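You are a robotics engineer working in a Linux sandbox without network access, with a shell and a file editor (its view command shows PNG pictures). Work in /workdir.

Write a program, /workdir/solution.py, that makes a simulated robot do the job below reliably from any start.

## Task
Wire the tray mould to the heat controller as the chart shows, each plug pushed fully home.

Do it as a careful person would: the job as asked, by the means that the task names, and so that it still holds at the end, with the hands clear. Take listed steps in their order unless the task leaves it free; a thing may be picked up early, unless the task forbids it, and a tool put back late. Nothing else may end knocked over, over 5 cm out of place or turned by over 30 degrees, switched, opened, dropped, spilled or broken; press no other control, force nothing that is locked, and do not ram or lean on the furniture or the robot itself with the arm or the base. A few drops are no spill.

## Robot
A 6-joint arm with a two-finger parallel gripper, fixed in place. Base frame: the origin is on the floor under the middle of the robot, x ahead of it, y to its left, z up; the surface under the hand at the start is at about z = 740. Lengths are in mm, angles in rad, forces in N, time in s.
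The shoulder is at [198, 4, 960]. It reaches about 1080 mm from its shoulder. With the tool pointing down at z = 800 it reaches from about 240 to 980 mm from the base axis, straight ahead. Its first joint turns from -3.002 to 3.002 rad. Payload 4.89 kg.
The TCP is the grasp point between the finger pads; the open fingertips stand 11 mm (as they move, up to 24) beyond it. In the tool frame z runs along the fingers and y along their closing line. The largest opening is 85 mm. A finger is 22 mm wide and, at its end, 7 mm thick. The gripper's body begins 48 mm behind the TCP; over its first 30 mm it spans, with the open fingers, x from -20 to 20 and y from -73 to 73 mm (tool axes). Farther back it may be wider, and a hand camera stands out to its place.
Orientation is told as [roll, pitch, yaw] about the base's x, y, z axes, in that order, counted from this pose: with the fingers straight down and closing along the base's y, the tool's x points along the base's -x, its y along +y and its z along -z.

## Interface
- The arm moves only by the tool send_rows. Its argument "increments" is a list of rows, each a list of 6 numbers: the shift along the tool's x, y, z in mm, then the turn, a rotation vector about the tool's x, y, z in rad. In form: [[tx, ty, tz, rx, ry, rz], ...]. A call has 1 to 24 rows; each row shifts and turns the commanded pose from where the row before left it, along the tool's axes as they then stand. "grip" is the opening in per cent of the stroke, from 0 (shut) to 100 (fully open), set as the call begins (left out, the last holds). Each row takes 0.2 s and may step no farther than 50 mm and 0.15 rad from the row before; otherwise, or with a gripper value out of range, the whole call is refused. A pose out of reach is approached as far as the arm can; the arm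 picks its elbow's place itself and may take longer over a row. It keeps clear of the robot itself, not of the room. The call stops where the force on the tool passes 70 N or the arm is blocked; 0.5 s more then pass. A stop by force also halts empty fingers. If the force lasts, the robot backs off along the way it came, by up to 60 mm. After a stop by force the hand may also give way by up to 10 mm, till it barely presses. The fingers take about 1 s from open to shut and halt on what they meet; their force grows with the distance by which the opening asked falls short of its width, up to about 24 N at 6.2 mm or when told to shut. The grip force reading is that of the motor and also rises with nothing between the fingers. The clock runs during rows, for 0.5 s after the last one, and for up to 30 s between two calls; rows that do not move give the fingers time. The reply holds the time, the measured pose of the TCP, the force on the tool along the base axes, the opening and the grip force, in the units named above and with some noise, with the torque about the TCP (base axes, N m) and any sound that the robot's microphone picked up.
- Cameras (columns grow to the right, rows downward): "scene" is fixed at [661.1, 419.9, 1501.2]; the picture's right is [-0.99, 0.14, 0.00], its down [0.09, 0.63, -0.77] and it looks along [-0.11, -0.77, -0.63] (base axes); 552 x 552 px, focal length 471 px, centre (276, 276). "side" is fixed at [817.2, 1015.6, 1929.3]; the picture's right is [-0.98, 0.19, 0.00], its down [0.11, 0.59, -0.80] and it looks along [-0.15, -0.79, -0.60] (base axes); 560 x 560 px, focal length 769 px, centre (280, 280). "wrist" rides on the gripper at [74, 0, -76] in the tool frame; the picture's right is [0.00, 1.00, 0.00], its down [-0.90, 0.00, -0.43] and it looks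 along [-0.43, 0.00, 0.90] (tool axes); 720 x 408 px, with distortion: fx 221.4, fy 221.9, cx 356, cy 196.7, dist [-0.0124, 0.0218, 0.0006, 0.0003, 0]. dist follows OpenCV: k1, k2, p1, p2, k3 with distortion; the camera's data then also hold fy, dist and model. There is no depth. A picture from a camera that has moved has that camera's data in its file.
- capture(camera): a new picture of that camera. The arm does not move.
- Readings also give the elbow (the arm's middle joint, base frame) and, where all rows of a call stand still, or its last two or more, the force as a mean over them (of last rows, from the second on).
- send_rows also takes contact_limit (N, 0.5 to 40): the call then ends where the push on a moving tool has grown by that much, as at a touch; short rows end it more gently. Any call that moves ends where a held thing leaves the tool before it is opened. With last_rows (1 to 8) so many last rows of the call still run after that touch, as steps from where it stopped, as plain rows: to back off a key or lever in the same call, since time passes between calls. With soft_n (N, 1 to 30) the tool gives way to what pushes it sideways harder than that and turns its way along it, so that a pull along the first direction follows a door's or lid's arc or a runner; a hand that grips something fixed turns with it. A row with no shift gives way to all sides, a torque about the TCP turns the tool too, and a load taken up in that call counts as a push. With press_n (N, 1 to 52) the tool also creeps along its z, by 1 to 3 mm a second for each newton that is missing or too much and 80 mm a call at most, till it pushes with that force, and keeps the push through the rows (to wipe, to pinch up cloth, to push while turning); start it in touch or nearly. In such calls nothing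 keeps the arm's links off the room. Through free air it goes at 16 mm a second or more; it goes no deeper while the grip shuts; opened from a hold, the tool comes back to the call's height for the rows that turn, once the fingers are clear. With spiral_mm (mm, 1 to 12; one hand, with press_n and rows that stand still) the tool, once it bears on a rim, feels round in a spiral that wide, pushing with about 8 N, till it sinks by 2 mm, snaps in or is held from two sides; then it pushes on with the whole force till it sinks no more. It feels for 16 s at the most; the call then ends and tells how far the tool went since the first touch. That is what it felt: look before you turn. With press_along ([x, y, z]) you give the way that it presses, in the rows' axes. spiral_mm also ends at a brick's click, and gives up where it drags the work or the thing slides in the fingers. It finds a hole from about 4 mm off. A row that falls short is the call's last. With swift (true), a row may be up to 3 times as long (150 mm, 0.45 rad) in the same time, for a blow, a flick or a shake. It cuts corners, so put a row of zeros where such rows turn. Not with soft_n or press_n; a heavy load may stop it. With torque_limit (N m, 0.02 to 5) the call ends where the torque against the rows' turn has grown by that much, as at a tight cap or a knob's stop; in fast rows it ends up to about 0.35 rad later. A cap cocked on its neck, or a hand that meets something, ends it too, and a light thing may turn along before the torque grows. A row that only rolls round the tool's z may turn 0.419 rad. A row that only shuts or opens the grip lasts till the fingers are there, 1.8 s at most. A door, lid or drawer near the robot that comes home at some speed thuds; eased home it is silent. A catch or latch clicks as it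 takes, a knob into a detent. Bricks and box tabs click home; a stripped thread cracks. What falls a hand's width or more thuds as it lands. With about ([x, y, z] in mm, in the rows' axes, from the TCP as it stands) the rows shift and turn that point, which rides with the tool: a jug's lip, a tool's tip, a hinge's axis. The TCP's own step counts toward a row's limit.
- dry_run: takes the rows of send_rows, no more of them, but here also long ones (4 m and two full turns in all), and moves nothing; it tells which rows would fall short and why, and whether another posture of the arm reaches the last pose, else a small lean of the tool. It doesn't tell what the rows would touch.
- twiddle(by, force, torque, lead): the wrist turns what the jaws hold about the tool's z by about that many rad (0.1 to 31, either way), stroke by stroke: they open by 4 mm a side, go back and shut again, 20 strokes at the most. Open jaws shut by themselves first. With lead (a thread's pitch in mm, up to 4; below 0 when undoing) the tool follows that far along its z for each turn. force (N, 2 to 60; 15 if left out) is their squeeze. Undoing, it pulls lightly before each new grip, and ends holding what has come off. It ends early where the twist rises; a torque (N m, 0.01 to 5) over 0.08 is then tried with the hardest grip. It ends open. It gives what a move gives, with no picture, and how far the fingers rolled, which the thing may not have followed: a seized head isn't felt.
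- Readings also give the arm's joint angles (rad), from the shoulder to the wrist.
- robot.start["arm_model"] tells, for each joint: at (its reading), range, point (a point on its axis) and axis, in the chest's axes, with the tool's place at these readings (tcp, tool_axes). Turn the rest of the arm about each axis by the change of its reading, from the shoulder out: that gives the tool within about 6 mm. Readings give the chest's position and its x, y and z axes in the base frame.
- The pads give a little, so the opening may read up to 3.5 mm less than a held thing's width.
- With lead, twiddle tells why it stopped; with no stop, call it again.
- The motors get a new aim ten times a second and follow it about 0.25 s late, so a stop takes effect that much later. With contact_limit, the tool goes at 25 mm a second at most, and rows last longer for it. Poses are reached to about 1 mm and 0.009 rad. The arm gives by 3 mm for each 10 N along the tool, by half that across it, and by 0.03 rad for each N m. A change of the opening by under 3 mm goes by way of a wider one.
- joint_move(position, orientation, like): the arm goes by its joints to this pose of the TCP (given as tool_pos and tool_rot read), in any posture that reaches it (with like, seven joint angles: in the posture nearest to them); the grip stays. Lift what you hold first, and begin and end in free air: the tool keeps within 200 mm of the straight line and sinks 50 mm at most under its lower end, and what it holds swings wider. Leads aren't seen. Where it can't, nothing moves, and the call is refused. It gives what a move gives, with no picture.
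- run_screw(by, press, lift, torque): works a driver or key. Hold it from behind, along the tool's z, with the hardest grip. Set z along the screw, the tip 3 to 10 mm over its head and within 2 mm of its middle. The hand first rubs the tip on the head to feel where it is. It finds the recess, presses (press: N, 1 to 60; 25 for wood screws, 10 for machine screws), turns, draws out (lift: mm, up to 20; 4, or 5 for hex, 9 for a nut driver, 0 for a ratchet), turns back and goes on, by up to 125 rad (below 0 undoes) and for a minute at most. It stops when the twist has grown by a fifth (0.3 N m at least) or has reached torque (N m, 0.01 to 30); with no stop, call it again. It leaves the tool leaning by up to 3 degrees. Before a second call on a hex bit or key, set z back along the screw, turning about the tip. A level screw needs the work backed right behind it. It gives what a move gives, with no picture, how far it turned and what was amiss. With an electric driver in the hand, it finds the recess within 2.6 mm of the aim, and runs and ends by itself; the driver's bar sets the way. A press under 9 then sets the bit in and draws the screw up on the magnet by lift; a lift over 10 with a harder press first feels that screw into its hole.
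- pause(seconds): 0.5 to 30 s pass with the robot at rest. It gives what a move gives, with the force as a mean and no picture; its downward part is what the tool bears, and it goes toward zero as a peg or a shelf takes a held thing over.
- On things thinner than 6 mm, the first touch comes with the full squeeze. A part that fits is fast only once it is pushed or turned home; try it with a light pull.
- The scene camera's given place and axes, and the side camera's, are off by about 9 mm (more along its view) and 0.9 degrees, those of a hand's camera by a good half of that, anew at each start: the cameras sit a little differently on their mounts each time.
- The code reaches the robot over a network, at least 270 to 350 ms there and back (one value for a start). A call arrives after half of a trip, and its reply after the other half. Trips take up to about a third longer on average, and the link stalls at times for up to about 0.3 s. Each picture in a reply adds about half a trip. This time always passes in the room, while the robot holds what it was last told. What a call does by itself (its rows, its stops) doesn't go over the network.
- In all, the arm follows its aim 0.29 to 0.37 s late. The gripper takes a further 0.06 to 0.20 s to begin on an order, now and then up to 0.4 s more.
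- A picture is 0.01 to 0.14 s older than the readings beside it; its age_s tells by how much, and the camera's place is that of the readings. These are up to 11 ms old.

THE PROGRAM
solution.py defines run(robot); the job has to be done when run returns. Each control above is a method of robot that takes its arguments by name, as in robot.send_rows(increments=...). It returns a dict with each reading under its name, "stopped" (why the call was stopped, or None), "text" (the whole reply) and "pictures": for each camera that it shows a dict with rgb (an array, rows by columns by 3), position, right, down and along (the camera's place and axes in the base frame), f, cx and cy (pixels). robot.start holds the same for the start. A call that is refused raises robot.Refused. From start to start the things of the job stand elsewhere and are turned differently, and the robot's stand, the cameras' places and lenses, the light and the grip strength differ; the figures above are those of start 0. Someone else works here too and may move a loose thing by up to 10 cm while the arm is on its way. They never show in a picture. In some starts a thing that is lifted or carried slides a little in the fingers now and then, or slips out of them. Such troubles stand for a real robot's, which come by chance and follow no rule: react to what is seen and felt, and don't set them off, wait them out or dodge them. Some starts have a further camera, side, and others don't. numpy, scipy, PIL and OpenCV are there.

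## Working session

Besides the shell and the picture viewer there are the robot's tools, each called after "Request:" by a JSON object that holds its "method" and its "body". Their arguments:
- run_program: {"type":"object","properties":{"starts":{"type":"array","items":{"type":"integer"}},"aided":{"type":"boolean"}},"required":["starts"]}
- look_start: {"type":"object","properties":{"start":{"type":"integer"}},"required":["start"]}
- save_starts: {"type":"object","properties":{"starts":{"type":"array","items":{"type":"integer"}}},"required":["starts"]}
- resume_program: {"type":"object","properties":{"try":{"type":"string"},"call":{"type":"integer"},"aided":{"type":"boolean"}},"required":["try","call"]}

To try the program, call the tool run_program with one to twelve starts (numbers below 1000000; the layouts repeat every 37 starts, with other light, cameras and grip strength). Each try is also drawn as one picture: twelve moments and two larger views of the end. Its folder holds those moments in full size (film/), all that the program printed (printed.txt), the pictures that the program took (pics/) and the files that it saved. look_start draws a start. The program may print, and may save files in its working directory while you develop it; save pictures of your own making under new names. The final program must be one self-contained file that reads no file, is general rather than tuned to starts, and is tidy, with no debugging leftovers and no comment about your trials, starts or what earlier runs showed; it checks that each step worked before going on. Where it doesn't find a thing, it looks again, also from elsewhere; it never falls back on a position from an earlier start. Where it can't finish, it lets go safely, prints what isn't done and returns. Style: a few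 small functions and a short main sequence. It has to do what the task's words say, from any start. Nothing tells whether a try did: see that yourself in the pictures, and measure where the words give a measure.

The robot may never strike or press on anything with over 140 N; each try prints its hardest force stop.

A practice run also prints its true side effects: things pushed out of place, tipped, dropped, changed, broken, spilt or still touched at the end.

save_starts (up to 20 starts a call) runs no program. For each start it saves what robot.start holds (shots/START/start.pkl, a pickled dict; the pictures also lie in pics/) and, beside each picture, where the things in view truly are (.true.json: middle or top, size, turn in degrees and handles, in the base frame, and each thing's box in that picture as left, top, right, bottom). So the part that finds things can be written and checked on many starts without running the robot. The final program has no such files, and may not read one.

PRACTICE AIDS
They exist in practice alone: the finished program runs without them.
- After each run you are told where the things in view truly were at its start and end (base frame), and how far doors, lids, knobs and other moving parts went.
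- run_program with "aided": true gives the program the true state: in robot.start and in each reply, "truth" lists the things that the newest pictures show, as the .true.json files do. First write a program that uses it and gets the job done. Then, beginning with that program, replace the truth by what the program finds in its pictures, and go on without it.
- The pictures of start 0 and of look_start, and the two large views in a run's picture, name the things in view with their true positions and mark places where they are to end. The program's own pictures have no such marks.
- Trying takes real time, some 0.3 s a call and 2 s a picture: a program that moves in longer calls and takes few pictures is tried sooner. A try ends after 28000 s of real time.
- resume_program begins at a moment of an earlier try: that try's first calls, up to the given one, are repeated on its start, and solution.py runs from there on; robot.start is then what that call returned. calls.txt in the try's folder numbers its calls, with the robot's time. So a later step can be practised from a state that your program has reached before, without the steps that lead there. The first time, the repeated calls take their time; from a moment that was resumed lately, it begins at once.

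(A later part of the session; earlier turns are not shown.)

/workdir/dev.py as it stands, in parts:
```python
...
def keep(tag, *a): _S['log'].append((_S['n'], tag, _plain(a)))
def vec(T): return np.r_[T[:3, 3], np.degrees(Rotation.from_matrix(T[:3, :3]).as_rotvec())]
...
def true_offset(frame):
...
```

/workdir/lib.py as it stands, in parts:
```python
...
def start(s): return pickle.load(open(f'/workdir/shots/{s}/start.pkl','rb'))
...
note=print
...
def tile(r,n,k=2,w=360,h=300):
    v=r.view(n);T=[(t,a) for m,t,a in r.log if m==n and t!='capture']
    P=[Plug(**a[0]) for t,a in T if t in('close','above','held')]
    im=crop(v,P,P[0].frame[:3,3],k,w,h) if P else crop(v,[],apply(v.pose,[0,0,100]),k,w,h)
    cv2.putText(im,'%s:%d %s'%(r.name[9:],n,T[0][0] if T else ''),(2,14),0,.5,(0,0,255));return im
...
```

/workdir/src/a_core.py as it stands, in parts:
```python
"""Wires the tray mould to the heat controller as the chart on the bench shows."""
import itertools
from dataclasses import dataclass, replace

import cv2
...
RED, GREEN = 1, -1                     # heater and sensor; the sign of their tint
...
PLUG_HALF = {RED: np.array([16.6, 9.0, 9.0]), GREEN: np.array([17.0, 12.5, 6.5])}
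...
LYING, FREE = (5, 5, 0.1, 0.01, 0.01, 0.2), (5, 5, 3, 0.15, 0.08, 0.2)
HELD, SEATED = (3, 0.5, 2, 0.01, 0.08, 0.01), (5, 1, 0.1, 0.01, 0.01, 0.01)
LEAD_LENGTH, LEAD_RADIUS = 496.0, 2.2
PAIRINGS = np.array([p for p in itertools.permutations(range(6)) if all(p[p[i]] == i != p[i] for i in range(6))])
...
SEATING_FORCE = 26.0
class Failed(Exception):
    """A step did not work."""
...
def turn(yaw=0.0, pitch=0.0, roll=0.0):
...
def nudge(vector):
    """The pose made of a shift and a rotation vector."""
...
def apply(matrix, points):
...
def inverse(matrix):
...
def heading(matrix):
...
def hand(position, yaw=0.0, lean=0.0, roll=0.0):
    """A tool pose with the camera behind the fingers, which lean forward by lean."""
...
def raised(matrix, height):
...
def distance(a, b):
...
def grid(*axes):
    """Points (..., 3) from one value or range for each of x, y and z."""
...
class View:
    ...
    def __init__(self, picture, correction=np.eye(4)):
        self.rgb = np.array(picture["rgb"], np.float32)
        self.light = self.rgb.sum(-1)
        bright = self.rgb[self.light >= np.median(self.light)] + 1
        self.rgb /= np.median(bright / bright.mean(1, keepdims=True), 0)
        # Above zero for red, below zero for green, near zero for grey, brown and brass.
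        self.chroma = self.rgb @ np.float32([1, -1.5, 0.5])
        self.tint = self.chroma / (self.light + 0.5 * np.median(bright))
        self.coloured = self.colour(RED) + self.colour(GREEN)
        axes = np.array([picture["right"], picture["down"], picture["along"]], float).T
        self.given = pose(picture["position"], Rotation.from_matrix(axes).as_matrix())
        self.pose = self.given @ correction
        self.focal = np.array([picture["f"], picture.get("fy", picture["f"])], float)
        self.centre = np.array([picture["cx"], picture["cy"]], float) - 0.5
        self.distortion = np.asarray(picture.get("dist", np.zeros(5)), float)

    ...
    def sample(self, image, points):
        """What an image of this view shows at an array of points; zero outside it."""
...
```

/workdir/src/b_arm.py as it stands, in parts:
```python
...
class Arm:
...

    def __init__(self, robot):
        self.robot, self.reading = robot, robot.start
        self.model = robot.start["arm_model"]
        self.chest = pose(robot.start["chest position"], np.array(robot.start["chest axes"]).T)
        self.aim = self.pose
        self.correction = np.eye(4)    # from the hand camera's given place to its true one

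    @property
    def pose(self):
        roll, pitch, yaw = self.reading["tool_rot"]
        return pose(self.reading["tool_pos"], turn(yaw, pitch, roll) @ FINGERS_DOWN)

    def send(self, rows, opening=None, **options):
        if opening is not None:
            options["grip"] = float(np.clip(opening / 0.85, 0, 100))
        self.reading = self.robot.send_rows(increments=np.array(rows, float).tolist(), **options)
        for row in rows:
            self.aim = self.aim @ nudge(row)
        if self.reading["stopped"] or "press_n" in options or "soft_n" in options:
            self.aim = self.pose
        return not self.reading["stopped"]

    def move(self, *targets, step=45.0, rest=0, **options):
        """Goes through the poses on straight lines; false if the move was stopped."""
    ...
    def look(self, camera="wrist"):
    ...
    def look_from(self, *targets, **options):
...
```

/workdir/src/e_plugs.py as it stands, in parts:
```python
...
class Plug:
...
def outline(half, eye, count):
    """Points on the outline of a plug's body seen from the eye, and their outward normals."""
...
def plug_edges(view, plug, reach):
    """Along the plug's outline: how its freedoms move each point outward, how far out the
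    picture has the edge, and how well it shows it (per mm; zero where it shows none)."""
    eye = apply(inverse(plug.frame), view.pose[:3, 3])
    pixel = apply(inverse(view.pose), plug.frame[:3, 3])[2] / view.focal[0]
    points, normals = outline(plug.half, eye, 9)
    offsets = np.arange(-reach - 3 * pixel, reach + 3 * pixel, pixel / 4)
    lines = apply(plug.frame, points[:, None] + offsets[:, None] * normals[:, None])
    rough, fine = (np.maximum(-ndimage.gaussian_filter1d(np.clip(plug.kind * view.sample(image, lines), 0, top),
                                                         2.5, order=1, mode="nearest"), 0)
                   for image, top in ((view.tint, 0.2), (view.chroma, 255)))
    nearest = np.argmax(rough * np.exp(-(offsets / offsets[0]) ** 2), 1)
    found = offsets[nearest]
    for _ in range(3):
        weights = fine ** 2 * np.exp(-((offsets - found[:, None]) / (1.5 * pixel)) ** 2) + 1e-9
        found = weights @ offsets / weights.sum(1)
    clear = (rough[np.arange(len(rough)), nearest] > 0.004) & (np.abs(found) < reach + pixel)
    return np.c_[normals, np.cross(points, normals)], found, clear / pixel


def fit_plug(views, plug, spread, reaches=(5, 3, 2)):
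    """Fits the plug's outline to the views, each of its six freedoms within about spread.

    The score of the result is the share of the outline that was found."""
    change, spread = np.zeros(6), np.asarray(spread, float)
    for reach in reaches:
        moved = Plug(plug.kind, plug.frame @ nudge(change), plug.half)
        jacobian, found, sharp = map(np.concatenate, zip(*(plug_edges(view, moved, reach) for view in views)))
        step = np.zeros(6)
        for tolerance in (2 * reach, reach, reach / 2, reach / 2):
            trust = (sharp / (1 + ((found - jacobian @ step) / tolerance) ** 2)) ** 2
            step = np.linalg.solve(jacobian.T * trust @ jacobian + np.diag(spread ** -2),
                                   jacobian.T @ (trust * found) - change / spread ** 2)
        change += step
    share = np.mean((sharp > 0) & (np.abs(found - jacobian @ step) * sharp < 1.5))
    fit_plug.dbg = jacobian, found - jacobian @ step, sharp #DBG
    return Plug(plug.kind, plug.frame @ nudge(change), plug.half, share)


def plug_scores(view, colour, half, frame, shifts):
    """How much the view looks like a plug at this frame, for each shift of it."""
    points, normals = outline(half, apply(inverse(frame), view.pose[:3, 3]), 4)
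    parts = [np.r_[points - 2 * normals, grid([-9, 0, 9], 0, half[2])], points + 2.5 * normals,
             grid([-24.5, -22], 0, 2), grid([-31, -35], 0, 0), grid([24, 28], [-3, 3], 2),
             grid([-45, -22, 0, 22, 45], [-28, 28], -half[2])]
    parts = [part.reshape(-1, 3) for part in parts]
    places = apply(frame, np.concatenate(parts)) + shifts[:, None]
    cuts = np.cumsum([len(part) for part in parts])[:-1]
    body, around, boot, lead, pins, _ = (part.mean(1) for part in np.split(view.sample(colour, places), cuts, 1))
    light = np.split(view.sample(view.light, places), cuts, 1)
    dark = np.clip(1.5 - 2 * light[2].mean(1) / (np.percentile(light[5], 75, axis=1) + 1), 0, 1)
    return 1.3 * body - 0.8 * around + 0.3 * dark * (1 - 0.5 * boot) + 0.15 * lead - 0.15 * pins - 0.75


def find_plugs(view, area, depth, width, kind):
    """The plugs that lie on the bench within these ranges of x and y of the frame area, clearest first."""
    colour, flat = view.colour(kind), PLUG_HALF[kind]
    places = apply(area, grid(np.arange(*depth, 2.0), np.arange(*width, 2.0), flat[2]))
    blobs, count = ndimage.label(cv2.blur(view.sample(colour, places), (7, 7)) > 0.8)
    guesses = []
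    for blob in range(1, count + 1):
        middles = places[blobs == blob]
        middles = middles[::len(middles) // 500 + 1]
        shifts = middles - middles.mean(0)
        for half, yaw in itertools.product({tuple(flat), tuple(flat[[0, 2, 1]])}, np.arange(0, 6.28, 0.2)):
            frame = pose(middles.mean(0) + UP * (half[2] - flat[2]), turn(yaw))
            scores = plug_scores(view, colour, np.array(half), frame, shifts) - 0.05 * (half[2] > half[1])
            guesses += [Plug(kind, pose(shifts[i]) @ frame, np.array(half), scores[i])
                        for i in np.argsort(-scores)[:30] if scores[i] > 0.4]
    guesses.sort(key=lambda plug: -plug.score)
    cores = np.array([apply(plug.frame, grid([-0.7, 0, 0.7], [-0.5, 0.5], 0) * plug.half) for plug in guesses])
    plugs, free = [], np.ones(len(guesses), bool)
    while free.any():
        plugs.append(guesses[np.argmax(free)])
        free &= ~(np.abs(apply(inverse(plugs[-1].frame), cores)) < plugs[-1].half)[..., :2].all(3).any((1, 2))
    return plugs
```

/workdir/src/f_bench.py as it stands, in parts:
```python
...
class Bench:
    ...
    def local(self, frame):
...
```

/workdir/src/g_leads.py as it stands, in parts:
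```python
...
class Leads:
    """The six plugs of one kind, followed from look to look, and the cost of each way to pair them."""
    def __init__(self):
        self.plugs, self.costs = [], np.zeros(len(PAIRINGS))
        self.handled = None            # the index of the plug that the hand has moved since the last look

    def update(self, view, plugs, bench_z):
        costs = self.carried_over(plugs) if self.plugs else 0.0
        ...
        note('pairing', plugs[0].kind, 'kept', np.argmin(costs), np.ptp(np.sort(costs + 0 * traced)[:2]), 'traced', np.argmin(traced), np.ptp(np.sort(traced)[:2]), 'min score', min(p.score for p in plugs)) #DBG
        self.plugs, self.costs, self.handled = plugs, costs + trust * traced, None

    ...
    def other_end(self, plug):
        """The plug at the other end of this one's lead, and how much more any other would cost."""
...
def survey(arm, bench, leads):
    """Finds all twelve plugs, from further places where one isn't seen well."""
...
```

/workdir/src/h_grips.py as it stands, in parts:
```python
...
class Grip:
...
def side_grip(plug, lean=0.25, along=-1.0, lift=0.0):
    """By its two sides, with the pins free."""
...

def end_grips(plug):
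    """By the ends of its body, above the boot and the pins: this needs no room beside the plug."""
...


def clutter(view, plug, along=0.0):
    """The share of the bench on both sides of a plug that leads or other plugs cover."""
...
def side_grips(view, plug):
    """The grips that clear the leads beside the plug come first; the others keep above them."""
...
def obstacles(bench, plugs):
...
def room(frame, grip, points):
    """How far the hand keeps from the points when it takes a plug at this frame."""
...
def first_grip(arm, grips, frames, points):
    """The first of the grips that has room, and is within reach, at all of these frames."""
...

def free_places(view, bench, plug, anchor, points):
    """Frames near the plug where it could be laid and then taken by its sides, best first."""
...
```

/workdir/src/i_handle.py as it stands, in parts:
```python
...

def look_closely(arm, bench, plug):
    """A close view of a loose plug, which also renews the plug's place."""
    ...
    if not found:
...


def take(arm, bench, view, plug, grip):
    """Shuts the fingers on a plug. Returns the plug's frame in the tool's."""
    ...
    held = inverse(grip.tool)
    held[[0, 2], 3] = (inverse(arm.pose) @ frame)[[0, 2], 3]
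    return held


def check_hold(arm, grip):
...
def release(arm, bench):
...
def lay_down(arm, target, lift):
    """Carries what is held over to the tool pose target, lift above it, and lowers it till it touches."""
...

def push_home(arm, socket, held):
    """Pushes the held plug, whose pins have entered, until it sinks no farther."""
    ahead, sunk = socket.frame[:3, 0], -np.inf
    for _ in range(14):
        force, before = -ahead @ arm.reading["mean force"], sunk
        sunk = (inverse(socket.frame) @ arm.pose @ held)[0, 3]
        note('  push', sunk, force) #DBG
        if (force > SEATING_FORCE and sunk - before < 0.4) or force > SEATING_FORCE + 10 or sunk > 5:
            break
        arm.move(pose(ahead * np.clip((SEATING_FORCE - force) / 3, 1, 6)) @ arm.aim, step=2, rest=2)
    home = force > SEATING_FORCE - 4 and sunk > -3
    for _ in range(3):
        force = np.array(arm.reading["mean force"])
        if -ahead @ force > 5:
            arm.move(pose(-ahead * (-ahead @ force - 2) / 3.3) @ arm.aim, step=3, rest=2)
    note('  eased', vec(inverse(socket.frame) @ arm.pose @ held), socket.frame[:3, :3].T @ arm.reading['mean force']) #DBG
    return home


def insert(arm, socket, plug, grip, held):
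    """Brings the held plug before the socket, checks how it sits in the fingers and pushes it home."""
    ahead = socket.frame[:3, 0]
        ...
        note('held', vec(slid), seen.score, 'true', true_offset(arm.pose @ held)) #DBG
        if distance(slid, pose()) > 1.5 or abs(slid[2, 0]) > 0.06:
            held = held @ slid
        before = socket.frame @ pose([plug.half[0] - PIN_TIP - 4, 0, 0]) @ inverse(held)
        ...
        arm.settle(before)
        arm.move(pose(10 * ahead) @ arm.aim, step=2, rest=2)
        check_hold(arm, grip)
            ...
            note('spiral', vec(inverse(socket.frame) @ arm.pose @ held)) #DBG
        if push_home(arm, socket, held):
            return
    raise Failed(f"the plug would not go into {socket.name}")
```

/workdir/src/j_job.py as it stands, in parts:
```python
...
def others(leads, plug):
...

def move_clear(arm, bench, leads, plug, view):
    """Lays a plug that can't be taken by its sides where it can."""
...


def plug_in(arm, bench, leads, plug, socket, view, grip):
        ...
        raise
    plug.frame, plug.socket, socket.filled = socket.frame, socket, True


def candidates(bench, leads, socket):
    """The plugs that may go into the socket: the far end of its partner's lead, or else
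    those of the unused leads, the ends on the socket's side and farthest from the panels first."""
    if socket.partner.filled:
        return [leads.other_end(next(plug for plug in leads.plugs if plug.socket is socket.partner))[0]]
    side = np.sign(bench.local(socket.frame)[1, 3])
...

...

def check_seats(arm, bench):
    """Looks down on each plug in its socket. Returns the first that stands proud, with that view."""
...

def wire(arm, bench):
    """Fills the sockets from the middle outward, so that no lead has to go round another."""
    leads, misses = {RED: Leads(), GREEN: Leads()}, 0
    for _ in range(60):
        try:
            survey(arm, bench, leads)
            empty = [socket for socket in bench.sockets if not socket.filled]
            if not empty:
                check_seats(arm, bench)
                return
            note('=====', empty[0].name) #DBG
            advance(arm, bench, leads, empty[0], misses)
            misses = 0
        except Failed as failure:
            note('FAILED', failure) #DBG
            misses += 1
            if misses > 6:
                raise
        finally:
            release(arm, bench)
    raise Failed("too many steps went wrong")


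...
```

```bash
cd /workdir && cat > ed.py <<'E'
def rep(f,*pairs):
    f='/workdir/'+f;s=open(f).read()
    for a,b in zip(pairs[::2],pairs[1::2]):
        assert s.count(a)==1,(f,s.count(a),a)
        s=s.replace(a,b)
    open(f,'w').write(s)
def func(f,name,text):
    import re
    f='/workdir/'+f;s=open(f).read()
    m=re.search(r'^(def|class) '+name+r'\b.*?(?=^(def |class |@data|# ---)|\Z)',s,re.S|re.M);assert m,name
    open(f,'w').write(s[:m.start()]+(text.strip('\n')+'\n\n\n' if text else '')+s[m.end():])
E
python - <<'E'
from ed import *
func('src/e_plugs.py','plug_scores','''
def plug_scores(view, kind, half, frame, shifts):
    """How much the view looks like a plug at this frame, for each shift of it."""
    points, normals = outline(half, apply(inverse(frame), view.pose[:3, 3]), 4)
    parts = [np.r_[points - 2 * normals, grid([-9, 0, 9], 0, half[2])], points + 2.5 * normals,
             grid([-24.5, -22], 0, 2), grid([-31, -35], 0, 0), grid([24, 28], [-3, 3], 2).reshape(-1, 3),
             grid([-45, -22, 0, 22, 45], [-28, 28], -half[2]).reshape(-1, 3)]
    places = apply(frame, np.concatenate(parts)) + shifts[:, None]
    cuts = np.cumsum([len(part) for part in parts])[:-1]
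    colour, foreign, light = np.moveaxis(view.sample(view.layers[kind], places), -1, 0)
    body, around, boot, lead, pins, _ = (part.mean(1) for part in np.split(colour, cuts, 1))
    hidden = [part.mean(1) for part in np.split(foreign, cuts, 1)]
    light = np.split(light, cuts, 1)
    dark = np.clip(1.5 - 2 * light[2].mean(1) / (np.percentile(light[5], 75, axis=1) + 1), 0, 1)
    return (1.3 * (body + 0.6 * hidden[0]) - 0.8 * around + 0.3 * np.maximum(dark * (1 - boot / 2), hidden[2] / 2)
            + 0.15 * (lead + hidden[3] / 2) - 0.15 * pins - 0.75 - 0.15 * (half[2] > half[1]))
''')
rep('src/e_plugs.py',"plug_scores(view, colour, np.array(half), frame, shifts) - 0.05 * (half[2] > half[1])","plug_scores(view, kind, np.array(half), frame, shifts)",
"""    return np.c_[normals,""","""    clear &= (normals[:, 0] < 0.2) | (plug.socket is None)
    return np.c_[normals,""",
"Plug(plug.kind, plug.frame @ nudge(change), plug.half)","replace(plug, frame=plug.frame @ nudge(change))",
"Plug(plug.kind, plug.frame @ nudge(change), plug.half, share)","replace(plug, frame=plug.frame @ nudge(change), score=share)")
rep('src/a_core.py',"""        self.coloured = self.colour(RED) + self.colour(GREEN)
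""","""        self.coloured = self.colour(RED) + self.colour(GREEN)
        self.layers = {kind: np.dstack([self.colour(kind), self.colour(-kind), self.light]) for kind in (RED, GREEN)}
""")
rep('src/g_leads.py',"self.plugs, self.costs = [], np.zeros(len(PAIRINGS))","self.view, self.plugs, self.costs = None, [], np.zeros(len(PAIRINGS))",
"self.plugs, self.costs, self.handled = plugs, costs + trust * traced, None","self.view, self.plugs, self.costs, self.handled = view, plugs, costs + trust * traced, None")
rep('src/h_grips.py','''def end_grips(''','''def boot_grip(plug):
    """By the boot, so that the fingers can push against the back of the body."""
    return Grip(side_grip(plug, 0.2, -plug.half[0] - 13).tool, 8.0)


def end_grips(''')
func('src/h_grips.py','free_places','''
def under_lead(bench, frame, socket):
    """Whether a plug at this frame would lie under the leads from this socket and those inward of it."""
    x, y = bench.local(frame)[:2, 3]
    return x > -200 and abs(y) < abs(bench.local(socket.frame)[1, 3]) + 55 + x / 4


def free_places(view, bench, plug, anchor, points):
    """Frames near the plug where it could be laid and then taken by its sides, best first."""
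    places, here = [], bench.local(plug.frame)
    flat = replace(plug, half=PLUG_HALF[plug.kind])
    rolls = (1.0, -1.0) if plug.half[2] > plug.half[1] else (0.0,)
    yaw = np.clip(heading(here), -1.9, 1.9)
    tether = max(distance(plug.frame, anchor.frame) + (0 if anchor.socket else 90), LEAD_LENGTH - 40)
    for x, y in here[:2, 3] + grid(np.arange(-120, 91, 15), np.arange(-90, 91, 15)).reshape(-1, 2):
        frame = bench.frame @ pose([x, y, flat.half[2]], turn(yaw))
        if -290 < x < -80 and distance(frame, anchor.frame) < tether and distance(frame, plug.frame) > 25:
            space = min(room(frame, side_grip(flat), points), 20)
            cost = (distance(frame, plug.frame) - 4 * space - 15 * min(space, 5) + 1.2 * max(220 - abs(y), 0)
                    + 300 * clutter(view, replace(flat, frame=frame)))
            places += [(cost, frame @ pose([0, 0, 7 * abs(roll)], turn(0, 0, roll))) for roll in rolls]
    return [frame for _, frame in sorted(places, key=lambda place: place[0])]
''')
func('src/i_handle.py','look_closely','''
def look_closely(arm, bench, plug, overview):
    """A close view of a loose plug, which also renews its place and tells if it stands on edge."""
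    x, y = bench.local(plug.frame)[:2, 3]
    looks = [bench.frame @ hand([min(x + 45, 0), y, 125], 0, lean) for lean in (0.2, 0.45)]
    view = arm.look_from(next(filter(arm.reaches, looks), looks[-1]))
    keep('close', replace(plug)) #DBG
    found = find_plugs(view, bench.frame, (x - 14, x + 14), (y - 14, y + 14), plug.kind)
    if not found:
        raise Failed("a plug is no longer where it was")
    flat, on_edge = (fit_plug([view, overview], Plug(plug.kind, raised(found[0].frame, half[2] - found[0].half[2]), half),
                              LYING) for half in (PLUG_HALF[plug.kind], PLUG_HALF[plug.kind][[0, 2, 1]]))
    best = on_edge if on_edge.score > flat.score + 0.1 else flat
    plug.frame, plug.half = best.frame, best.half
    note('close', vec(bench.local(plug.frame)), plug.half[2], found[0].score, flat.score, on_edge.score) #DBG
    return view
''')
func('src/i_handle.py','push_home','''
def push_home(arm, socket, held):
    """Pushes the held plug till it snaps in, bears hard or the fingers slide. True if it is home."""
    ahead, snapped = socket.frame[:3, 0], False
    for _ in range(14):
        force = -ahead @ arm.reading["mean force"]
        sunk = (inverse(socket.frame) @ arm.pose @ held)[0, 3]
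        note('  push', sunk, force) #DBG
        if snapped or force > SEATING_FORCE + (8 if sunk < -0.5 else 0) or sunk > 5:
            break
        snapped = "snap" in arm.sounds
        arm.move(pose(ahead * np.clip((SEATING_FORCE - force) / 3, 2, 6)) @ arm.aim, step=2, rest=2)
    home = sunk > -3 and (snapped or force > SEATING_FORCE)
    for _ in range(3):
        force = -ahead @ arm.reading["mean force"]
        if force > 6:
            arm.move(pose(-ahead * (force - 2) / 3.2) @ arm.aim, step=3, rest=2)
    note('  eased', vec(inverse(socket.frame) @ arm.pose @ held), socket.frame[:3, :3].T @ arm.reading['mean force']) #DBG
    return home
''')
rep('src/i_handle.py',"""        if distance(slid, pose()) > 1.5 or abs(slid[2, 0]) > 0.06:
""","""        if distance(slid, pose()) > 4 or attempt:
""","""        arm.move(pose(10 * ahead)""","""        arm.sounds = ""
        arm.move(pose(10 * ahead)""",
"""    held[[0, 2], 3] = (inverse(arm.pose) @ frame)[[0, 2], 3]
""","""    held[[0, 2], 3] = (inverse(arm.pose) @ frame)[[0, 2], 3]
    arm.look(); keep('shut', replace(plug, frame=arm.pose @ held, socket=None)) #DBG
""")
rep('src/b_arm.py',"""        for row in rows:
            self.aim""","""        self.sounds += str(self.reading.get("heard", ""))
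        for row in rows:
            self.aim""","""        self.aim = self.pose
        self.correction""","""        self.aim, self.sounds = self.pose, ""
        self.correction""","""    def send(self""","""    @property
    def force(self):
        return np.array(self.reading.get("mean force", self.reading["force"]))

    def send(self""")
s=open('src/i_handle.py').read().replace('arm.reading["mean force"]','arm.force').replace("arm.reading['mean force']",'arm.force');open('src/i_handle.py','w').write(s)
func('src/j_job.py','move_clear','''
def move_clear(arm, bench, leads, plug, socket, view):
    """Lays a plug where it can be taken by its sides later. False if there is no way to."""
    points = obstacles(bench, others(leads, plug))
    grips = [grip for grip in side_grips(view, plug) + end_grips(plug) if first_grip(arm, [grip], [plug.frame], points)]
    places = free_places(view, bench, plug, leads[plug.kind].other_end(plug)[0], points)
    for place in [place for place in places if not under_lead(bench, place, socket)][:30]:
        grip = first_grip(arm, grips, [place], points)
        if grip:
            note('MOVE from', bench.local(plug.frame)[:2, 3], 'to', bench.local(place)[:2, 3]) #DBG
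            leads[plug.kind].handled = leads[plug.kind].plugs.index(plug)
            held = take(arm, bench, view, plug, grip)
            lay_down(arm, place @ inverse(held), 24)
            check_hold(arm, grip)
            plug.frame = place
            return True
    return False
''')
func('src/j_job.py','candidates','''
def choose_plug(bench, leads, socket):
    """The far end of the partner's lead, or else the handiest end of an unused lead."""
    own, side = leads[socket.kind], np.sign(bench.local(socket.frame)[1, 3])
    if socket.partner.filled:
        note('MARGIN', own.other_end(next(plug for plug in own.plugs if plug.socket is socket.partner))[1]) #DBG
        pass #DBG
    wanted = socket.partner if socket.partner.filled else None

    def handiness(plug):
        x, y = bench.local(plug.frame)[:2, 3]
        space = room(plug.frame, side_grip(plug), obstacles(bench, others(leads, plug)))
        return (side * y > side * bench.local(own.other_end(plug)[0].frame)[1, 3],
                under_lead(bench, plug.frame, socket), space > 1, -x)

    plugs = [plug for plug in own.plugs if not plug.socket and own.other_end(plug)[0].socket is wanted]
    if not plugs:
        raise Failed(f"no plug for {socket.name} was found")
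    return max(plugs, key=handiness)
'''.replace("    if socket.partner.filled:\n","    if socket.partner.filled: #DBG\n").replace("        pass #DBG\n",""))
func('src/j_job.py','advance','''
def advance(arm, bench, leads, socket, tries):
    """One step toward filling the socket: moves a badly placed plug, or else plugs the socket."""
    plug = choose_plug(bench, leads, socket)
    for other in sorted(others(leads, None), key=lambda other: bench.local(other.frame)[0, 3]) if tries < 5 else []:
        cramped = room(other.frame, side_grip(other), bench.faces) < 0
        if not other.socket and (cramped or (other is not plug and under_lead(bench, other.frame, socket))):
            if move_clear(arm, bench, leads, other, socket, look_closely(arm, bench, other, leads[other.kind].view)):
                return
    view = look_closely(arm, bench, plug, leads[plug.kind].view)
    grip = first_grip(arm, side_grips(view, plug), [plug.frame, socket.frame @ pose([-3, 0, 0])],
                      obstacles(bench, others(leads, plug)))
    if grip:
        plug_in(arm, bench, leads, plug, socket, view, grip)
    elif not move_clear(arm, bench, leads, plug, socket, view):
        neighbour = min((other for other in others(leads, plug) if not other.socket),
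                        key=lambda other: distance(other.frame, plug.frame), default=plug)
        view = look_closely(arm, bench, neighbour, leads[neighbour.kind].view)
        if not move_clear(arm, bench, leads, neighbour, socket, view):
            raise Failed(f"there is no room to take the plug for {socket.name}")
''')
func('src/j_job.py','check_seats','''
def check_seat(arm, bench, socket):
    """Looks down on the plug in the socket and pushes it in from behind if it stands proud."""
    for _ in range(3):
        view = arm.look_from(socket.frame @ hand([10, 0, 85], 0, 0.15), opening=85)
        plug = fit_plug([view], Plug(socket.kind, socket.frame, PLUG_HALF[socket.kind], socket=socket),
                        SEATED, (9, 5, 3, 2))
        keep('seat', replace(plug, socket=None)) #DBG
        note('seat', socket.name, vec(inverse(socket.frame) @ plug.frame)[:2], plug.score, 'true', true_offset(socket.frame)) #DBG
        if plug.score < 0.3:
            break
        if (inverse(socket.frame) @ plug.frame)[0, 3] > -1.0:
            return
        note('RESEAT') #DBG
        held = take(arm, bench, view, plug, boot_grip(plug))
        arm.sounds = ""
        home = push_home(arm, socket, held @ pose([-2, 0, 0]))
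        release(arm, bench)
        if home:
            return
    raise Failed(f"the plug in {socket.name} is not home")
''')
func('src/j_job.py','wire','''
def wire(arm, bench):
    """Fills the sockets from the middle outward, so that no lead has to go round another."""
    leads, tries = {RED: Leads(), GREEN: Leads()}, Counter()
    socket, trouble = None, "the plugs would not stay where they were put"
    while tries[socket] < 12:
        try:
            survey(arm, bench, leads)
            socket = next((socket for socket in bench.sockets if not socket.filled), None)
            if not socket:
                for filled in bench.controller[::-1] + bench.mould[::-1]:
                    check_seat(arm, bench, filled)
                return
            note('=====', socket.name) #DBG
            advance(arm, bench, leads, socket, tries[socket])
        except Failed as failure:
            note('FAILED', failure) #DBG
            trouble = str(failure)
        release(arm, bench)
        tries[socket] += 1
    raise Failed(trouble)
''')
rep('src/a_core.py',"import itertools\n","import itertools\nfrom collections import Counter\n")
rep('src/i_handle.py','''        if push_home(arm, socket, held):
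            return
''','''        home = push_home(arm, socket, held)
        if home or entered:
            return home
''','''        if -ahead @ arm.force > 10:
''','''        entered = -ahead @ arm.force < 10
        if not entered:
''')
rep('src/j_job.py',"        insert(arm, socket, plug, grip, held)\n","        home = insert(arm, socket, plug, grip, held)\n",
"socket.frame, socket, True\n","""socket.frame, socket, True
    if not home:
        release(arm, bench)
        check_seat(arm, bench, socket)
""")
E
sed -i "s/'close','above','held'/'close','above','held','shut','seat'/" lib.py
cat > summ.py <<'E'
import sys,glob,re,pickle
for f in sorted(glob.glob('runs/'+sys.argv[1]+'/out.txt'),key=lambda f:int(f.split('start')[1][:-8])):
    t=open(f).read();o=[]
    try: g=max(a[1]['grasp_force'] for n,k,a in pickle.load(open(f[:-7]+'log.pkl','rb')) if k=='send_rows')
    except Exception: g=0
    for l in t.split('\n'):
        n=l[1:].split(' ')[0]
        if '=====' in l:
            if l[-2:] not in o: o.append(l[-2:])
        elif 'MOVE' in l: o.append('mv')
        elif 'FAILED' in l: o.append('F%s(%s)'%(n,l.split('FAILED ')[1][-22:]))
        elif 'AUDIT' in l: o.append('AUDIT%s(%s)'%(n,l.split('lead')[1]))
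        elif 'MARGIN' in l and float(l.split()[-1])<8: o.append('m%s'%l.split()[-1])
        elif 'spiral' in l: o.append('sp'+n)
        elif 'RESEAT' in l: o.append('RESEAT'+n)
        elif 'SLID' in l: o.append('SLID'+n)
        elif 'left the tool' in l: o.append('DROP'+n)
        elif '!' in l and 'stopped' in l and 'as much as' not in l and 'sank' not in l: o.append('STOP%s(%s)'%(n,l.split(':')[1][:40]))
        elif 'Error' in l: o.append(l)
    print(f[5:-8],'g%.0f'%g,'snaps',t.count(' snap'),' '.join(o))
E
sh build.sh
```

```text
(no output)
```

Request:
{"method": "run_program", "body": {"starts": [0,12,15,22,27,28,30,35,31], "aided": true}}

```text
start 0: the program ran to its end; ended at 973 s after 545 calls; force stops 0; side effects: none; picture: runs/009_start0/film.png
truly, at the start (base frame, mm): heater lead middle [422.0, -223.0, 744.0]; heater plug middle [610.0, -23.0, 749.0], turned -43.0 degrees; heater plug middle [233.0, -422.0, 749.0], turned 137.0 degrees; sensor lead middle [458.0, -257.0, 744.0]; sensor plug middle [651.0, -62.0, 746.0], turned -45.0 degrees; sensor plug middle [265.0, -451.0, 746.0], turned 133.0 degrees; heater lead middle [477.0, -326.0, 744.0]; heater plug middle [662.0, -123.0, 749.0], turned -49.0 degrees; heater plug middle [295.0, -531.0, 749.0], turned 138.0 degrees; sensor lead middle [386.0, -370.0, 744.0]; sensor plug middle [645.0, -285.0, 747.0], turned -74.0 degrees; sensor plug middle [158.0, -509.0, 746.0], turned 135.0 degrees; heater lead middle [458.0, -419.0, 744.0]; heater plug middle [648.0, -221.0, 749.0], turned -44.0 degrees; heater plug middle [268.0, -617.0, 749.0], turned 136.0 degrees; sensor lead middle [582.0, -371.0, 743.0]
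truly, at the end (base frame, mm): heater lead middle [493.0, -288.0, 759.0]; heater plug middle [644.0, -338.0, 781.0], turned -135.0 degrees; heater plug middle [553.0, -429.0, 782.0], turned -135.0 degrees; sensor lead middle [439.0, -350.0, 759.0]; sensor plug middle [612.0, -369.0, 782.0], turned -135.0 degrees; sensor plug middle [459.0, -522.0, 782.0], turned -135.0 degrees; heater lead middle [562.0, -259.0, 760.0]; heater plug middle [768.0, -214.0, 782.0], turned -135.0 degrees; heater plug middle [522.0, -460.0, 782.0], turned -135.0 degrees; sensor lead middle [465.0, -372.0, 764.0]; sensor plug middle [674.0, -307.0, 782.0], turned -135.0 degrees; sensor plug middle [397.0, -584.0, 782.0], turned -135.0 degrees; heater lead middle [509.0, -304.0, 756.0]; heater plug middle [706.0, -276.0, 782.0], turned -135.0 degrees; heater plug middle [491.0, -491.0, 781.0], turned -135.0 degrees; sensor lead middle [528.0, -345.0, 767.0]
All six leads are wired as the chart shows.

start 12: the program ran to its end; ended at 907 s after 501 calls; force stops 0; side effects: none; picture: runs/009_start12/film.png
truly, at the start (base frame, mm): heater lead middle [461.0, -476.0, 745.0]; heater plug middle [657.0, -287.0, 749.0], turned -46.0 degrees; heater plug middle [316.0, -700.0, 749.0], turned 161.0 degrees; sensor lead middle [648.0, -391.0, 744.0]; sensor plug middle [810.0, -185.0, 746.0], turned -43.0 degrees; sensor plug middle [657.0, -589.0, 750.0], turned -113.0 degrees; heater lead middle [533.0, -450.0, 745.0]; heater plug middle [748.0, -289.0, 749.0], turned -40.0 degrees; heater plug middle [319.0, -610.0, 749.0], turned 142.0 degrees; sensor lead middle [731.0, -410.0, 743.0]; sensor plug middle [940.0, -233.0, 746.0], turned -50.0 degrees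; sensor plug middle [521.0, -586.0, 746.0], turned 130.0 degrees; heater lead middle [646.0, -614.0, 744.0]; heater plug middle [836.0, -417.0, 749.0], turned -45.0 degrees; heater plug middle [450.0, -806.0, 749.0], turned 135.0 degrees; sensor lead middle [709.0, -508.0, 743.0]
truly, at the end (base frame, mm): heater lead middle [702.0, -400.0, 763.0]; heater plug middle [910.0, -355.0, 782.0], turned -135.0 degrees; heater plug middle [664.0, -601.0, 782.0], turned -135.0 degrees; sensor lead middle [597.0, -476.0, 759.0]; sensor plug middle [754.0, -510.0, 782.0], turned -135.0 degrees; sensor plug middle [601.0, -663.0, 782.0], turned -135.0 degrees; heater lead middle [627.0, -444.0, 761.0]; heater plug middle [785.0, -480.0, 782.0], turned -135.0 degrees; heater plug middle [695.0, -570.0, 782.0], turned -135.0 degrees; sensor lead middle [671.0, -487.0, 758.0]; sensor plug middle [878.0, -386.0, 782.0], turned -135.0 degrees; sensor plug middle [570.0, -694.0, 782.0], turned -135.0 degrees; heater lead middle [649.0, -442.0, 758.0]; heater plug middle [847.0, -417.0, 782.0], turned -135.0 degrees; heater plug middle [632.0, -632.0, 782.0], turned -135.0 degrees; sensor lead middle [623.0, -521.0, 757.0]
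All six leads are wired as the chart shows.

start 15: the program ran to its end; ended at 1016 s after 566 calls; force stops 0; side effects: none; picture: runs/009_start15/film.png
truly, at the start (base frame, mm): heater lead middle [486.0, -326.0, 744.0]; heater plug middle [681.0, -133.0, 749.0], turned -45.0 degrees; heater plug middle [291.0, -519.0, 749.0], turned 135.0 degrees; sensor lead middle [572.0, -283.0, 743.0]; sensor plug middle [764.0, -88.0, 746.0], turned -45.0 degrees; sensor plug middle [379.0, -478.0, 746.0], turned 135.0 degrees; heater lead middle [538.0, -414.0, 744.0]; heater plug middle [700.0, -194.0, 749.0], turned -37.0 degrees; heater plug middle [377.0, -634.0, 749.0], turned 132.0 degrees; sensor lead middle [618.0, -347.0, 744.0]; sensor plug middle [811.0, -153.0, 746.0], turned -45.0 degrees; sensor plug middle [424.0, -541.0, 746.0], turned 135.0 degrees; heater lead middle [605.0, -453.0, 744.0]; heater plug middle [768.0, -232.0, 749.0], turned -36.0 degrees; heater plug middle [445.0, -677.0, 749.0], turned 145.0 degrees; sensor lead middle [687.0, -431.0, 743.0]
truly, at the end (base frame, mm): heater lead middle [601.0, -322.0, 760.0]; heater plug middle [750.0, -374.0, 782.0], turned -135.0 degrees; heater plug middle [659.0, -464.0, 782.0], turned -135.0 degrees; sensor lead middle [541.0, -389.0, 759.0]; sensor plug middle [718.0, -404.0, 782.0], turned -135.0 degrees; sensor plug middle [566.0, -557.0, 782.0], turned -135.0 degrees; heater lead middle [614.0, -337.0, 757.0]; heater plug middle [812.0, -312.0, 782.0], turned -135.0 degrees; heater plug middle [597.0, -527.0, 782.0], turned -135.0 degrees; sensor lead middle [642.0, -378.0, 766.0]; sensor plug middle [843.0, -280.0, 782.0], turned -135.0 degrees; sensor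 plug middle [535.0, -588.0, 782.0], turned -135.0 degrees; heater lead middle [663.0, -316.0, 760.0]; heater plug middle [874.0, -249.0, 782.0], turned -135.0 degrees; heater plug middle [628.0, -495.0, 782.0], turned -135.0 degrees; sensor lead middle [574.0, -409.0, 763.0]
All six leads are wired as the chart shows.

start 22: the program ran to its end; ended at 791 s after 406 calls; force stops 0; side effects: none; picture: runs/009_start22/film.png
truly, at the start (base frame, mm): heater lead middle [496.0, -201.0, 744.0]; heater plug middle [686.0, -3.0, 749.0], turned -44.0 degrees; heater plug middle [306.0, -400.0, 749.0], turned 138.0 degrees; sensor lead middle [654.0, -203.0, 743.0]; sensor plug middle [875.0, -42.0, 746.0], turned -53.0 degrees; sensor plug middle [432.0, -363.0, 747.0], turned 124.0 degrees; heater lead middle [581.0, -236.0, 744.0]; heater plug middle [776.0, -43.0, 749.0], turned -44.0 degrees; heater plug middle [390.0, -431.0, 749.0], turned 132.0 degrees; sensor lead middle [627.0, -271.0, 746.0]; sensor plug middle [855.0, -124.0, 746.0], turned 120.0 degrees; sensor plug middle [389.0, -347.0, 752.0], turned -115.0 degrees; heater lead middle [578.0, -320.0, 746.0]; heater plug middle [785.0, -141.0, 749.0], turned -46.0 degrees; heater plug middle [371.0, -499.0, 749.0], turned 133.0 degrees; sensor lead middle [552.0, -357.0, 744.0]
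truly, at the end (base frame, mm): heater lead middle [602.0, -250.0, 760.0]; heater plug middle [750.0, -303.0, 782.0], turned -135.0 degrees; heater plug middle [659.0, -394.0, 782.0], turned -135.0 degrees; sensor lead middle [571.0, -302.0, 758.0]; sensor plug middle [719.0, -334.0, 782.0], turned -135.0 degrees; sensor plug middle [566.0, -487.0, 782.0], turned -135.0 degrees; heater lead middle [669.0, -225.0, 758.0]; heater plug middle [874.0, -179.0, 782.0], turned -135.0 degrees; heater plug middle [628.0, -425.0, 782.0], turned -135.0 degrees; sensor lead middle [593.0, -334.0, 769.0]; sensor plug middle [781.0, -271.0, 782.0], turned 45.0 degrees; sensor plug middle [503.0, -549.0, 782.0], turned 45.0 degrees; heater lead middle [621.0, -293.0, 760.0]; heater plug middle [812.0, -241.0, 782.0], turned -135.0 degrees; heater plug middle [597.0, -456.0, 782.0], turned -135.0 degrees; sensor lead middle [629.0, -306.0, 768.0]
All six leads are wired as the chart shows.

start 27: the program ran to its end; ended at 804 s after 451 calls; force stops 0; side effects: none; picture: runs/009_start27/film.png
truly, at the start (base frame, mm): heater lead middle [628.0, -265.0, 744.0]; heater plug middle [830.0, -80.0, 749.0], turned -53.0 degrees; heater plug middle [435.0, -460.0, 749.0], turned 134.0 degrees; sensor lead middle [572.0, -387.0, 743.0]; sensor plug middle [751.0, -179.0, 746.0], turned -42.0 degrees; sensor plug middle [396.0, -597.0, 746.0], turned 140.0 degrees; heater lead middle [647.0, -348.0, 744.0]; heater plug middle [829.0, -143.0, 749.0], turned -42.0 degrees; heater plug middle [465.0, -554.0, 749.0], turned 138.0 degrees; sensor lead middle [748.0, -333.0, 743.0]; sensor plug middle [910.0, -112.0, 746.0], turned -42.0 degrees; sensor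 plug middle [601.0, -564.0, 748.0], turned 145.0 degrees; heater lead middle [600.0, -413.0, 746.0]; heater plug middle [788.0, -215.0, 749.0], turned -53.0 degrees; heater plug middle [428.0, -627.0, 749.0], turned 137.0 degrees; sensor lead middle [716.0, -456.0, 743.0]
truly, at the end (base frame, mm): heater lead middle [670.0, -323.0, 760.0]; heater plug middle [820.0, -374.0, 781.0], turned -135.0 degrees; heater plug middle [730.0, -464.0, 782.0], turned -135.0 degrees; sensor lead middle [607.0, -396.0, 760.0]; sensor plug middle [789.0, -404.0, 782.0], turned -135.0 degrees; sensor plug middle [636.0, -557.0, 782.0], turned -135.0 degrees; heater lead middle [675.0, -294.0, 751.0]; heater plug middle [857.0, -125.0, 749.0], turned -58.0 degrees; heater plug middle [698.0, -495.0, 781.0], turned -134.0 degrees; sensor lead middle [665.0, -336.0, 749.0]; sensor plug middle [851.0, -342.0, 782.0], turned -135.0 degrees; sensor plug middle [544.0, -544.0, 746.0], turned 179.0 degrees; heater lead middle [682.0, -338.0, 759.0]; heater plug middle [883.0, -312.0, 782.0], turned -135.0 degrees; heater plug middle [668.0, -527.0, 782.0], turned -135.0 degrees; sensor lead middle [709.0, -378.0, 749.0]
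Not done: there is no room to take the plug for SB.

start 28: the program ran to its end; ended at 396 s after 205 calls; force stops 0; side effects: none; picture: runs/009_start28/film.png
truly, at the start (base frame, mm): heater lead middle [486.0, -368.0, 744.0]; heater plug middle [696.0, -201.0, 749.0], turned -66.0 degrees; heater plug middle [337.0, -593.0, 749.0], turned 155.0 degrees; sensor lead middle [617.0, -340.0, 744.0]; sensor plug middle [792.0, -133.0, 746.0], turned -45.0 degrees; sensor plug middle [505.0, -583.0, 750.0], turned 169.0 degrees; heater lead middle [601.0, -504.0, 745.0]; heater plug middle [796.0, -318.0, 749.0], turned -37.0 degrees; heater plug middle [393.0, -679.0, 749.0], turned 141.0 degrees; sensor lead middle [653.0, -382.0, 743.0]; sensor plug middle [847.0, -188.0, 746.0], turned -45.0 degrees; sensor plug middle [460.0, -576.0, 746.0], turned 135.0 degrees; heater lead middle [666.0, -428.0, 744.0]; heater plug middle [858.0, -232.0, 749.0], turned -45.0 degrees; heater plug middle [487.0, -635.0, 749.0], turned 138.0 degrees; sensor lead middle [698.0, -458.0, 743.0]
truly, at the end (base frame, mm): heater lead middle [486.0, -368.0, 744.0]; heater plug middle [696.0, -201.0, 749.0], turned -66.0 degrees; heater plug middle [337.0, -593.0, 749.0], turned 155.0 degrees; sensor lead middle [613.0, -337.0, 743.0]; sensor plug middle [792.0, -133.0, 746.0], turned -45.0 degrees; sensor plug middle [523.0, -575.0, 749.0], turned -158.0 degrees; heater lead middle [593.0, -495.0, 745.0]; heater plug middle [796.0, -313.0, 749.0], turned -43.0 degrees; heater plug middle [397.0, -685.0, 749.0], turned 140.0 degrees; sensor lead middle [653.0, -382.0, 743.0]; sensor plug middle [847.0, -188.0, 746.0], turned -45.0 degrees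; sensor plug middle [460.0, -576.0, 746.0], turned 135.0 degrees; heater lead middle [627.0, -454.0, 747.0]; heater plug middle [825.0, -266.0, 749.0], turned -46.0 degrees; heater plug middle [421.0, -634.0, 751.0], turned 135.0 degrees; sensor lead middle [687.0, -414.0, 756.0]
Not done: not all plugs are to be seen.

start 30: the program ran to its end; ended at 359 s after 192 calls; force stops 0; side effects: none; picture: runs/009_start30/film.png
truly, at the start (base frame, mm): heater lead middle [509.0, -478.0, 745.0]; heater plug middle [711.0, -294.0, 749.0], turned -42.0 degrees; heater plug middle [312.0, -667.0, 749.0], turned 137.0 degrees; sensor lead middle [592.0, -318.0, 743.0]; sensor plug middle [783.0, -121.0, 746.0], turned -44.0 degrees; sensor plug middle [402.0, -515.0, 746.0], turned 136.0 degrees; heater lead middle [571.0, -397.0, 744.0]; heater plug middle [768.0, -205.0, 749.0], turned -45.0 degrees; heater plug middle [368.0, -579.0, 749.0], turned 121.0 degrees; sensor lead middle [730.0, -379.0, 743.0]; sensor plug middle [962.0, -238.0, 746.0], turned -58.0 degrees; sensor plug middle [505.0, -529.0, 746.0], turned 132.0 degrees; heater lead middle [611.0, -466.0, 745.0]; heater plug middle [809.0, -279.0, 749.0], turned -56.0 degrees; heater plug middle [411.0, -654.0, 749.0], turned 133.0 degrees; sensor lead middle [658.0, -470.0, 747.0]
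truly, at the end (base frame, mm): heater lead middle [509.0, -478.0, 745.0]; heater plug middle [711.0, -294.0, 749.0], turned -42.0 degrees; heater plug middle [312.0, -667.0, 749.0], turned 137.0 degrees; sensor lead middle [592.0, -318.0, 743.0]; sensor plug middle [783.0, -121.0, 746.0], turned -44.0 degrees; sensor plug middle [402.0, -515.0, 746.0], turned 136.0 degrees; heater lead middle [571.0, -397.0, 744.0]; heater plug middle [768.0, -205.0, 749.0], turned -45.0 degrees; heater plug middle [368.0, -579.0, 749.0], turned 121.0 degrees; sensor lead middle [730.0, -379.0, 743.0]; sensor plug middle [963.0, -238.0, 746.0], turned -58.0 degrees; sensor plug middle [505.0, -529.0, 746.0], turned 132.0 degrees; heater lead middle [608.0, -466.0, 745.0]; heater plug middle [809.0, -279.0, 749.0], turned -50.0 degrees; heater plug middle [405.0, -651.0, 749.0], turned 131.0 degrees; sensor lead middle [684.0, -409.0, 749.0]
Not done: not all plugs are to be seen.

start 35: the program ran to its end; ended at 913 s after 508 calls; force stops 0; side effects: none; picture: runs/009_start35/film.png
truly, at the start (base frame, mm): heater lead middle [450.0, -294.0, 744.0]; heater plug middle [636.0, -93.0, 749.0], turned -42.0 degrees; heater plug middle [268.0, -499.0, 749.0], turned 138.0 degrees; sensor lead middle [570.0, -206.0, 743.0]; sensor plug middle [758.0, -8.0, 746.0], turned -45.0 degrees; sensor plug middle [405.0, -422.0, 749.0], turned 147.0 degrees; heater lead middle [501.0, -349.0, 744.0]; heater plug middle [695.0, -155.0, 749.0], turned -45.0 degrees; heater plug middle [307.0, -543.0, 749.0], turned 135.0 degrees; sensor lead middle [583.0, -311.0, 743.0]; sensor plug middle [776.0, -118.0, 746.0], turned -45.0 degrees; sensor plug middle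 [389.0, -505.0, 746.0], turned 135.0 degrees; heater lead middle [587.0, -412.0, 744.0]; heater plug middle [796.0, -233.0, 749.0], turned -49.0 degrees; heater plug middle [379.0, -591.0, 749.0], turned 131.0 degrees; sensor lead middle [692.0, -342.0, 743.0]
truly, at the end (base frame, mm): heater lead middle [562.0, -291.0, 760.0]; heater plug middle [714.0, -338.0, 782.0], turned -135.0 degrees; heater plug middle [624.0, -429.0, 782.0], turned -135.0 degrees; sensor lead middle [504.0, -360.0, 757.0]; sensor plug middle [683.0, -369.0, 782.0], turned -135.0 degrees; sensor plug middle [530.0, -522.0, 782.0], turned -135.0 degrees; heater lead middle [631.0, -273.0, 761.0]; heater plug middle [839.0, -214.0, 782.0], turned -135.0 degrees; heater plug middle [593.0, -460.0, 782.0], turned -135.0 degrees; sensor lead middle [602.0, -348.0, 757.0]; sensor plug middle [808.0, -245.0, 782.0], turned -135.0 degrees; sensor plug middle [499.0, -553.0, 782.0], turned -135.0 degrees; heater lead middle [577.0, -301.0, 757.0]; heater plug middle [777.0, -276.0, 782.0], turned -135.0 degrees; heater plug middle [562.0, -491.0, 782.0], turned -135.0 degrees; sensor lead middle [547.0, -367.0, 765.0]
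All six leads are wired as the chart shows.

start 31: the program ran to its end; ended at 988 s after 523 calls; force stops 0; side effects: none; picture: runs/009_start31/film.png
truly, at the start (base frame, mm): heater lead middle [572.0, -362.0, 744.0]; heater plug middle [759.0, -161.0, 749.0], turned -43.0 degrees; heater plug middle [385.0, -563.0, 749.0], turned 137.0 degrees; sensor lead middle [667.0, -308.0, 743.0]; sensor plug middle [853.0, -106.0, 746.0], turned -43.0 degrees; sensor plug middle [481.0, -509.0, 746.0], turned 137.0 degrees; heater lead middle [622.0, -438.0, 744.0]; heater plug middle [819.0, -248.0, 749.0], turned -46.0 degrees; heater plug middle [425.0, -629.0, 749.0], turned 134.0 degrees; sensor lead middle [751.0, -385.0, 743.0]; sensor plug middle [953.0, -198.0, 746.0], turned -48.0 degrees; sensor plug middle [550.0, -571.0, 746.0], turned 133.0 degrees; heater lead middle [710.0, -450.0, 744.0]; heater plug middle [917.0, -271.0, 749.0], turned -56.0 degrees; heater plug middle [520.0, -649.0, 749.0], turned 137.0 degrees; sensor lead middle [663.0, -533.0, 743.0]
truly, at the end (base frame, mm): heater lead middle [673.0, -391.0, 760.0]; heater plug middle [821.0, -444.0, 782.0], turned -135.0 degrees; heater plug middle [730.0, -535.0, 782.0], turned -135.0 degrees; sensor lead middle [620.0, -451.0, 758.0]; sensor plug middle [789.0, -475.0, 782.0], turned -135.0 degrees; sensor plug middle [636.0, -628.0, 782.0], turned -135.0 degrees; heater lead middle [739.0, -364.0, 761.0]; heater plug middle [945.0, -320.0, 782.0], turned -135.0 degrees; heater plug middle [699.0, -566.0, 782.0], turned -135.0 degrees; sensor lead middle [705.0, -452.0, 759.0]; sensor plug middle [914.0, -351.0, 782.0], turned -135.0 degrees; sensor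 plug middle [605.0, -659.0, 782.0], turned -135.0 degrees; heater lead middle [689.0, -404.0, 759.0]; heater plug middle [882.0, -382.0, 783.0], turned -135.0 degrees; heater plug middle [668.0, -597.0, 782.0], turned -135.0 degrees; sensor lead middle [652.0, -489.0, 757.0]
All six leads are wired as the chart shows.
```

```bash
cd /workdir; python summ.py '009_*'
```

```text
009_start0 g24 snaps 12 S3 mv mv mv HA H3 HB S2 HC H2 mv SA mv mv mv F349(is in the fingers' way) S1 mv mv SB H1 SC
009_start12 g28 snaps 12 S3 mv mv mv mv mv HA H3 HB S2 mv HC H2 mv SA S1 mv SB H1 SC
009_start15 g43 snaps 12 S3 mv mv mv HA H3 mv HB S2 HC mv H2 SA S1 mv F379(is in the fingers' way) mv mv SB H1 mv SC
009_start22 g37 snaps 12 S3 mv mv HA H3 HB S2 HC H2 mv SA S1 SB H1 SC mv
009_start27 g34 snaps 9 S3 mv mv mv HA H3 HB S2 HC H2 SA S1 SB m4.79 F345(o take the plug for SB) F357(o take the plug for SB) F369(o take the plug for SB) F381(o take the plug for SB) F393(o take the plug for SB) F401(o take the plug for SB) F409(o take the plug for SB) F417(o take the plug for SB) F425(o take the plug for SB) F433(o take the plug for SB) F441(o take the plug for SB) F449(o take the plug for SB)
009_start28 g44 snaps 0 S3 mv mv mv F107(l plugs are to be seen) F119(l plugs are to be seen) F131(l plugs are to be seen) F143(l plugs are to be seen) F155(l plugs are to be seen) F167(l plugs are to be seen) F179(l plugs are to be seen) F191(l plugs are to be seen) F203(l plugs are to be seen)
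009_start30 g37 snaps 0 S3 mv mv F82(l plugs are to be seen) F94(l plugs are to be seen) F106(l plugs are to be seen) F118(l plugs are to be seen) F130(l plugs are to be seen) F142(l plugs are to be seen) F154(l plugs are to be seen) F166(l plugs are to be seen) F178(l plugs are to be seen) F190(l plugs are to be seen)
009_start31 g32 snaps 12 S3 mv mv HA H3 F135(is in the fingers' way) HB mv S2 sp248 AUDIT258( True 16.5) HC mv H2 mv SA S1 mv SB H1 SC
009_start35 g24 snaps 12 S3 mv mv mv mv HA H3 HB S2 HC H2 SA S1 mv mv mv mv mv mv SB H1 SC
```

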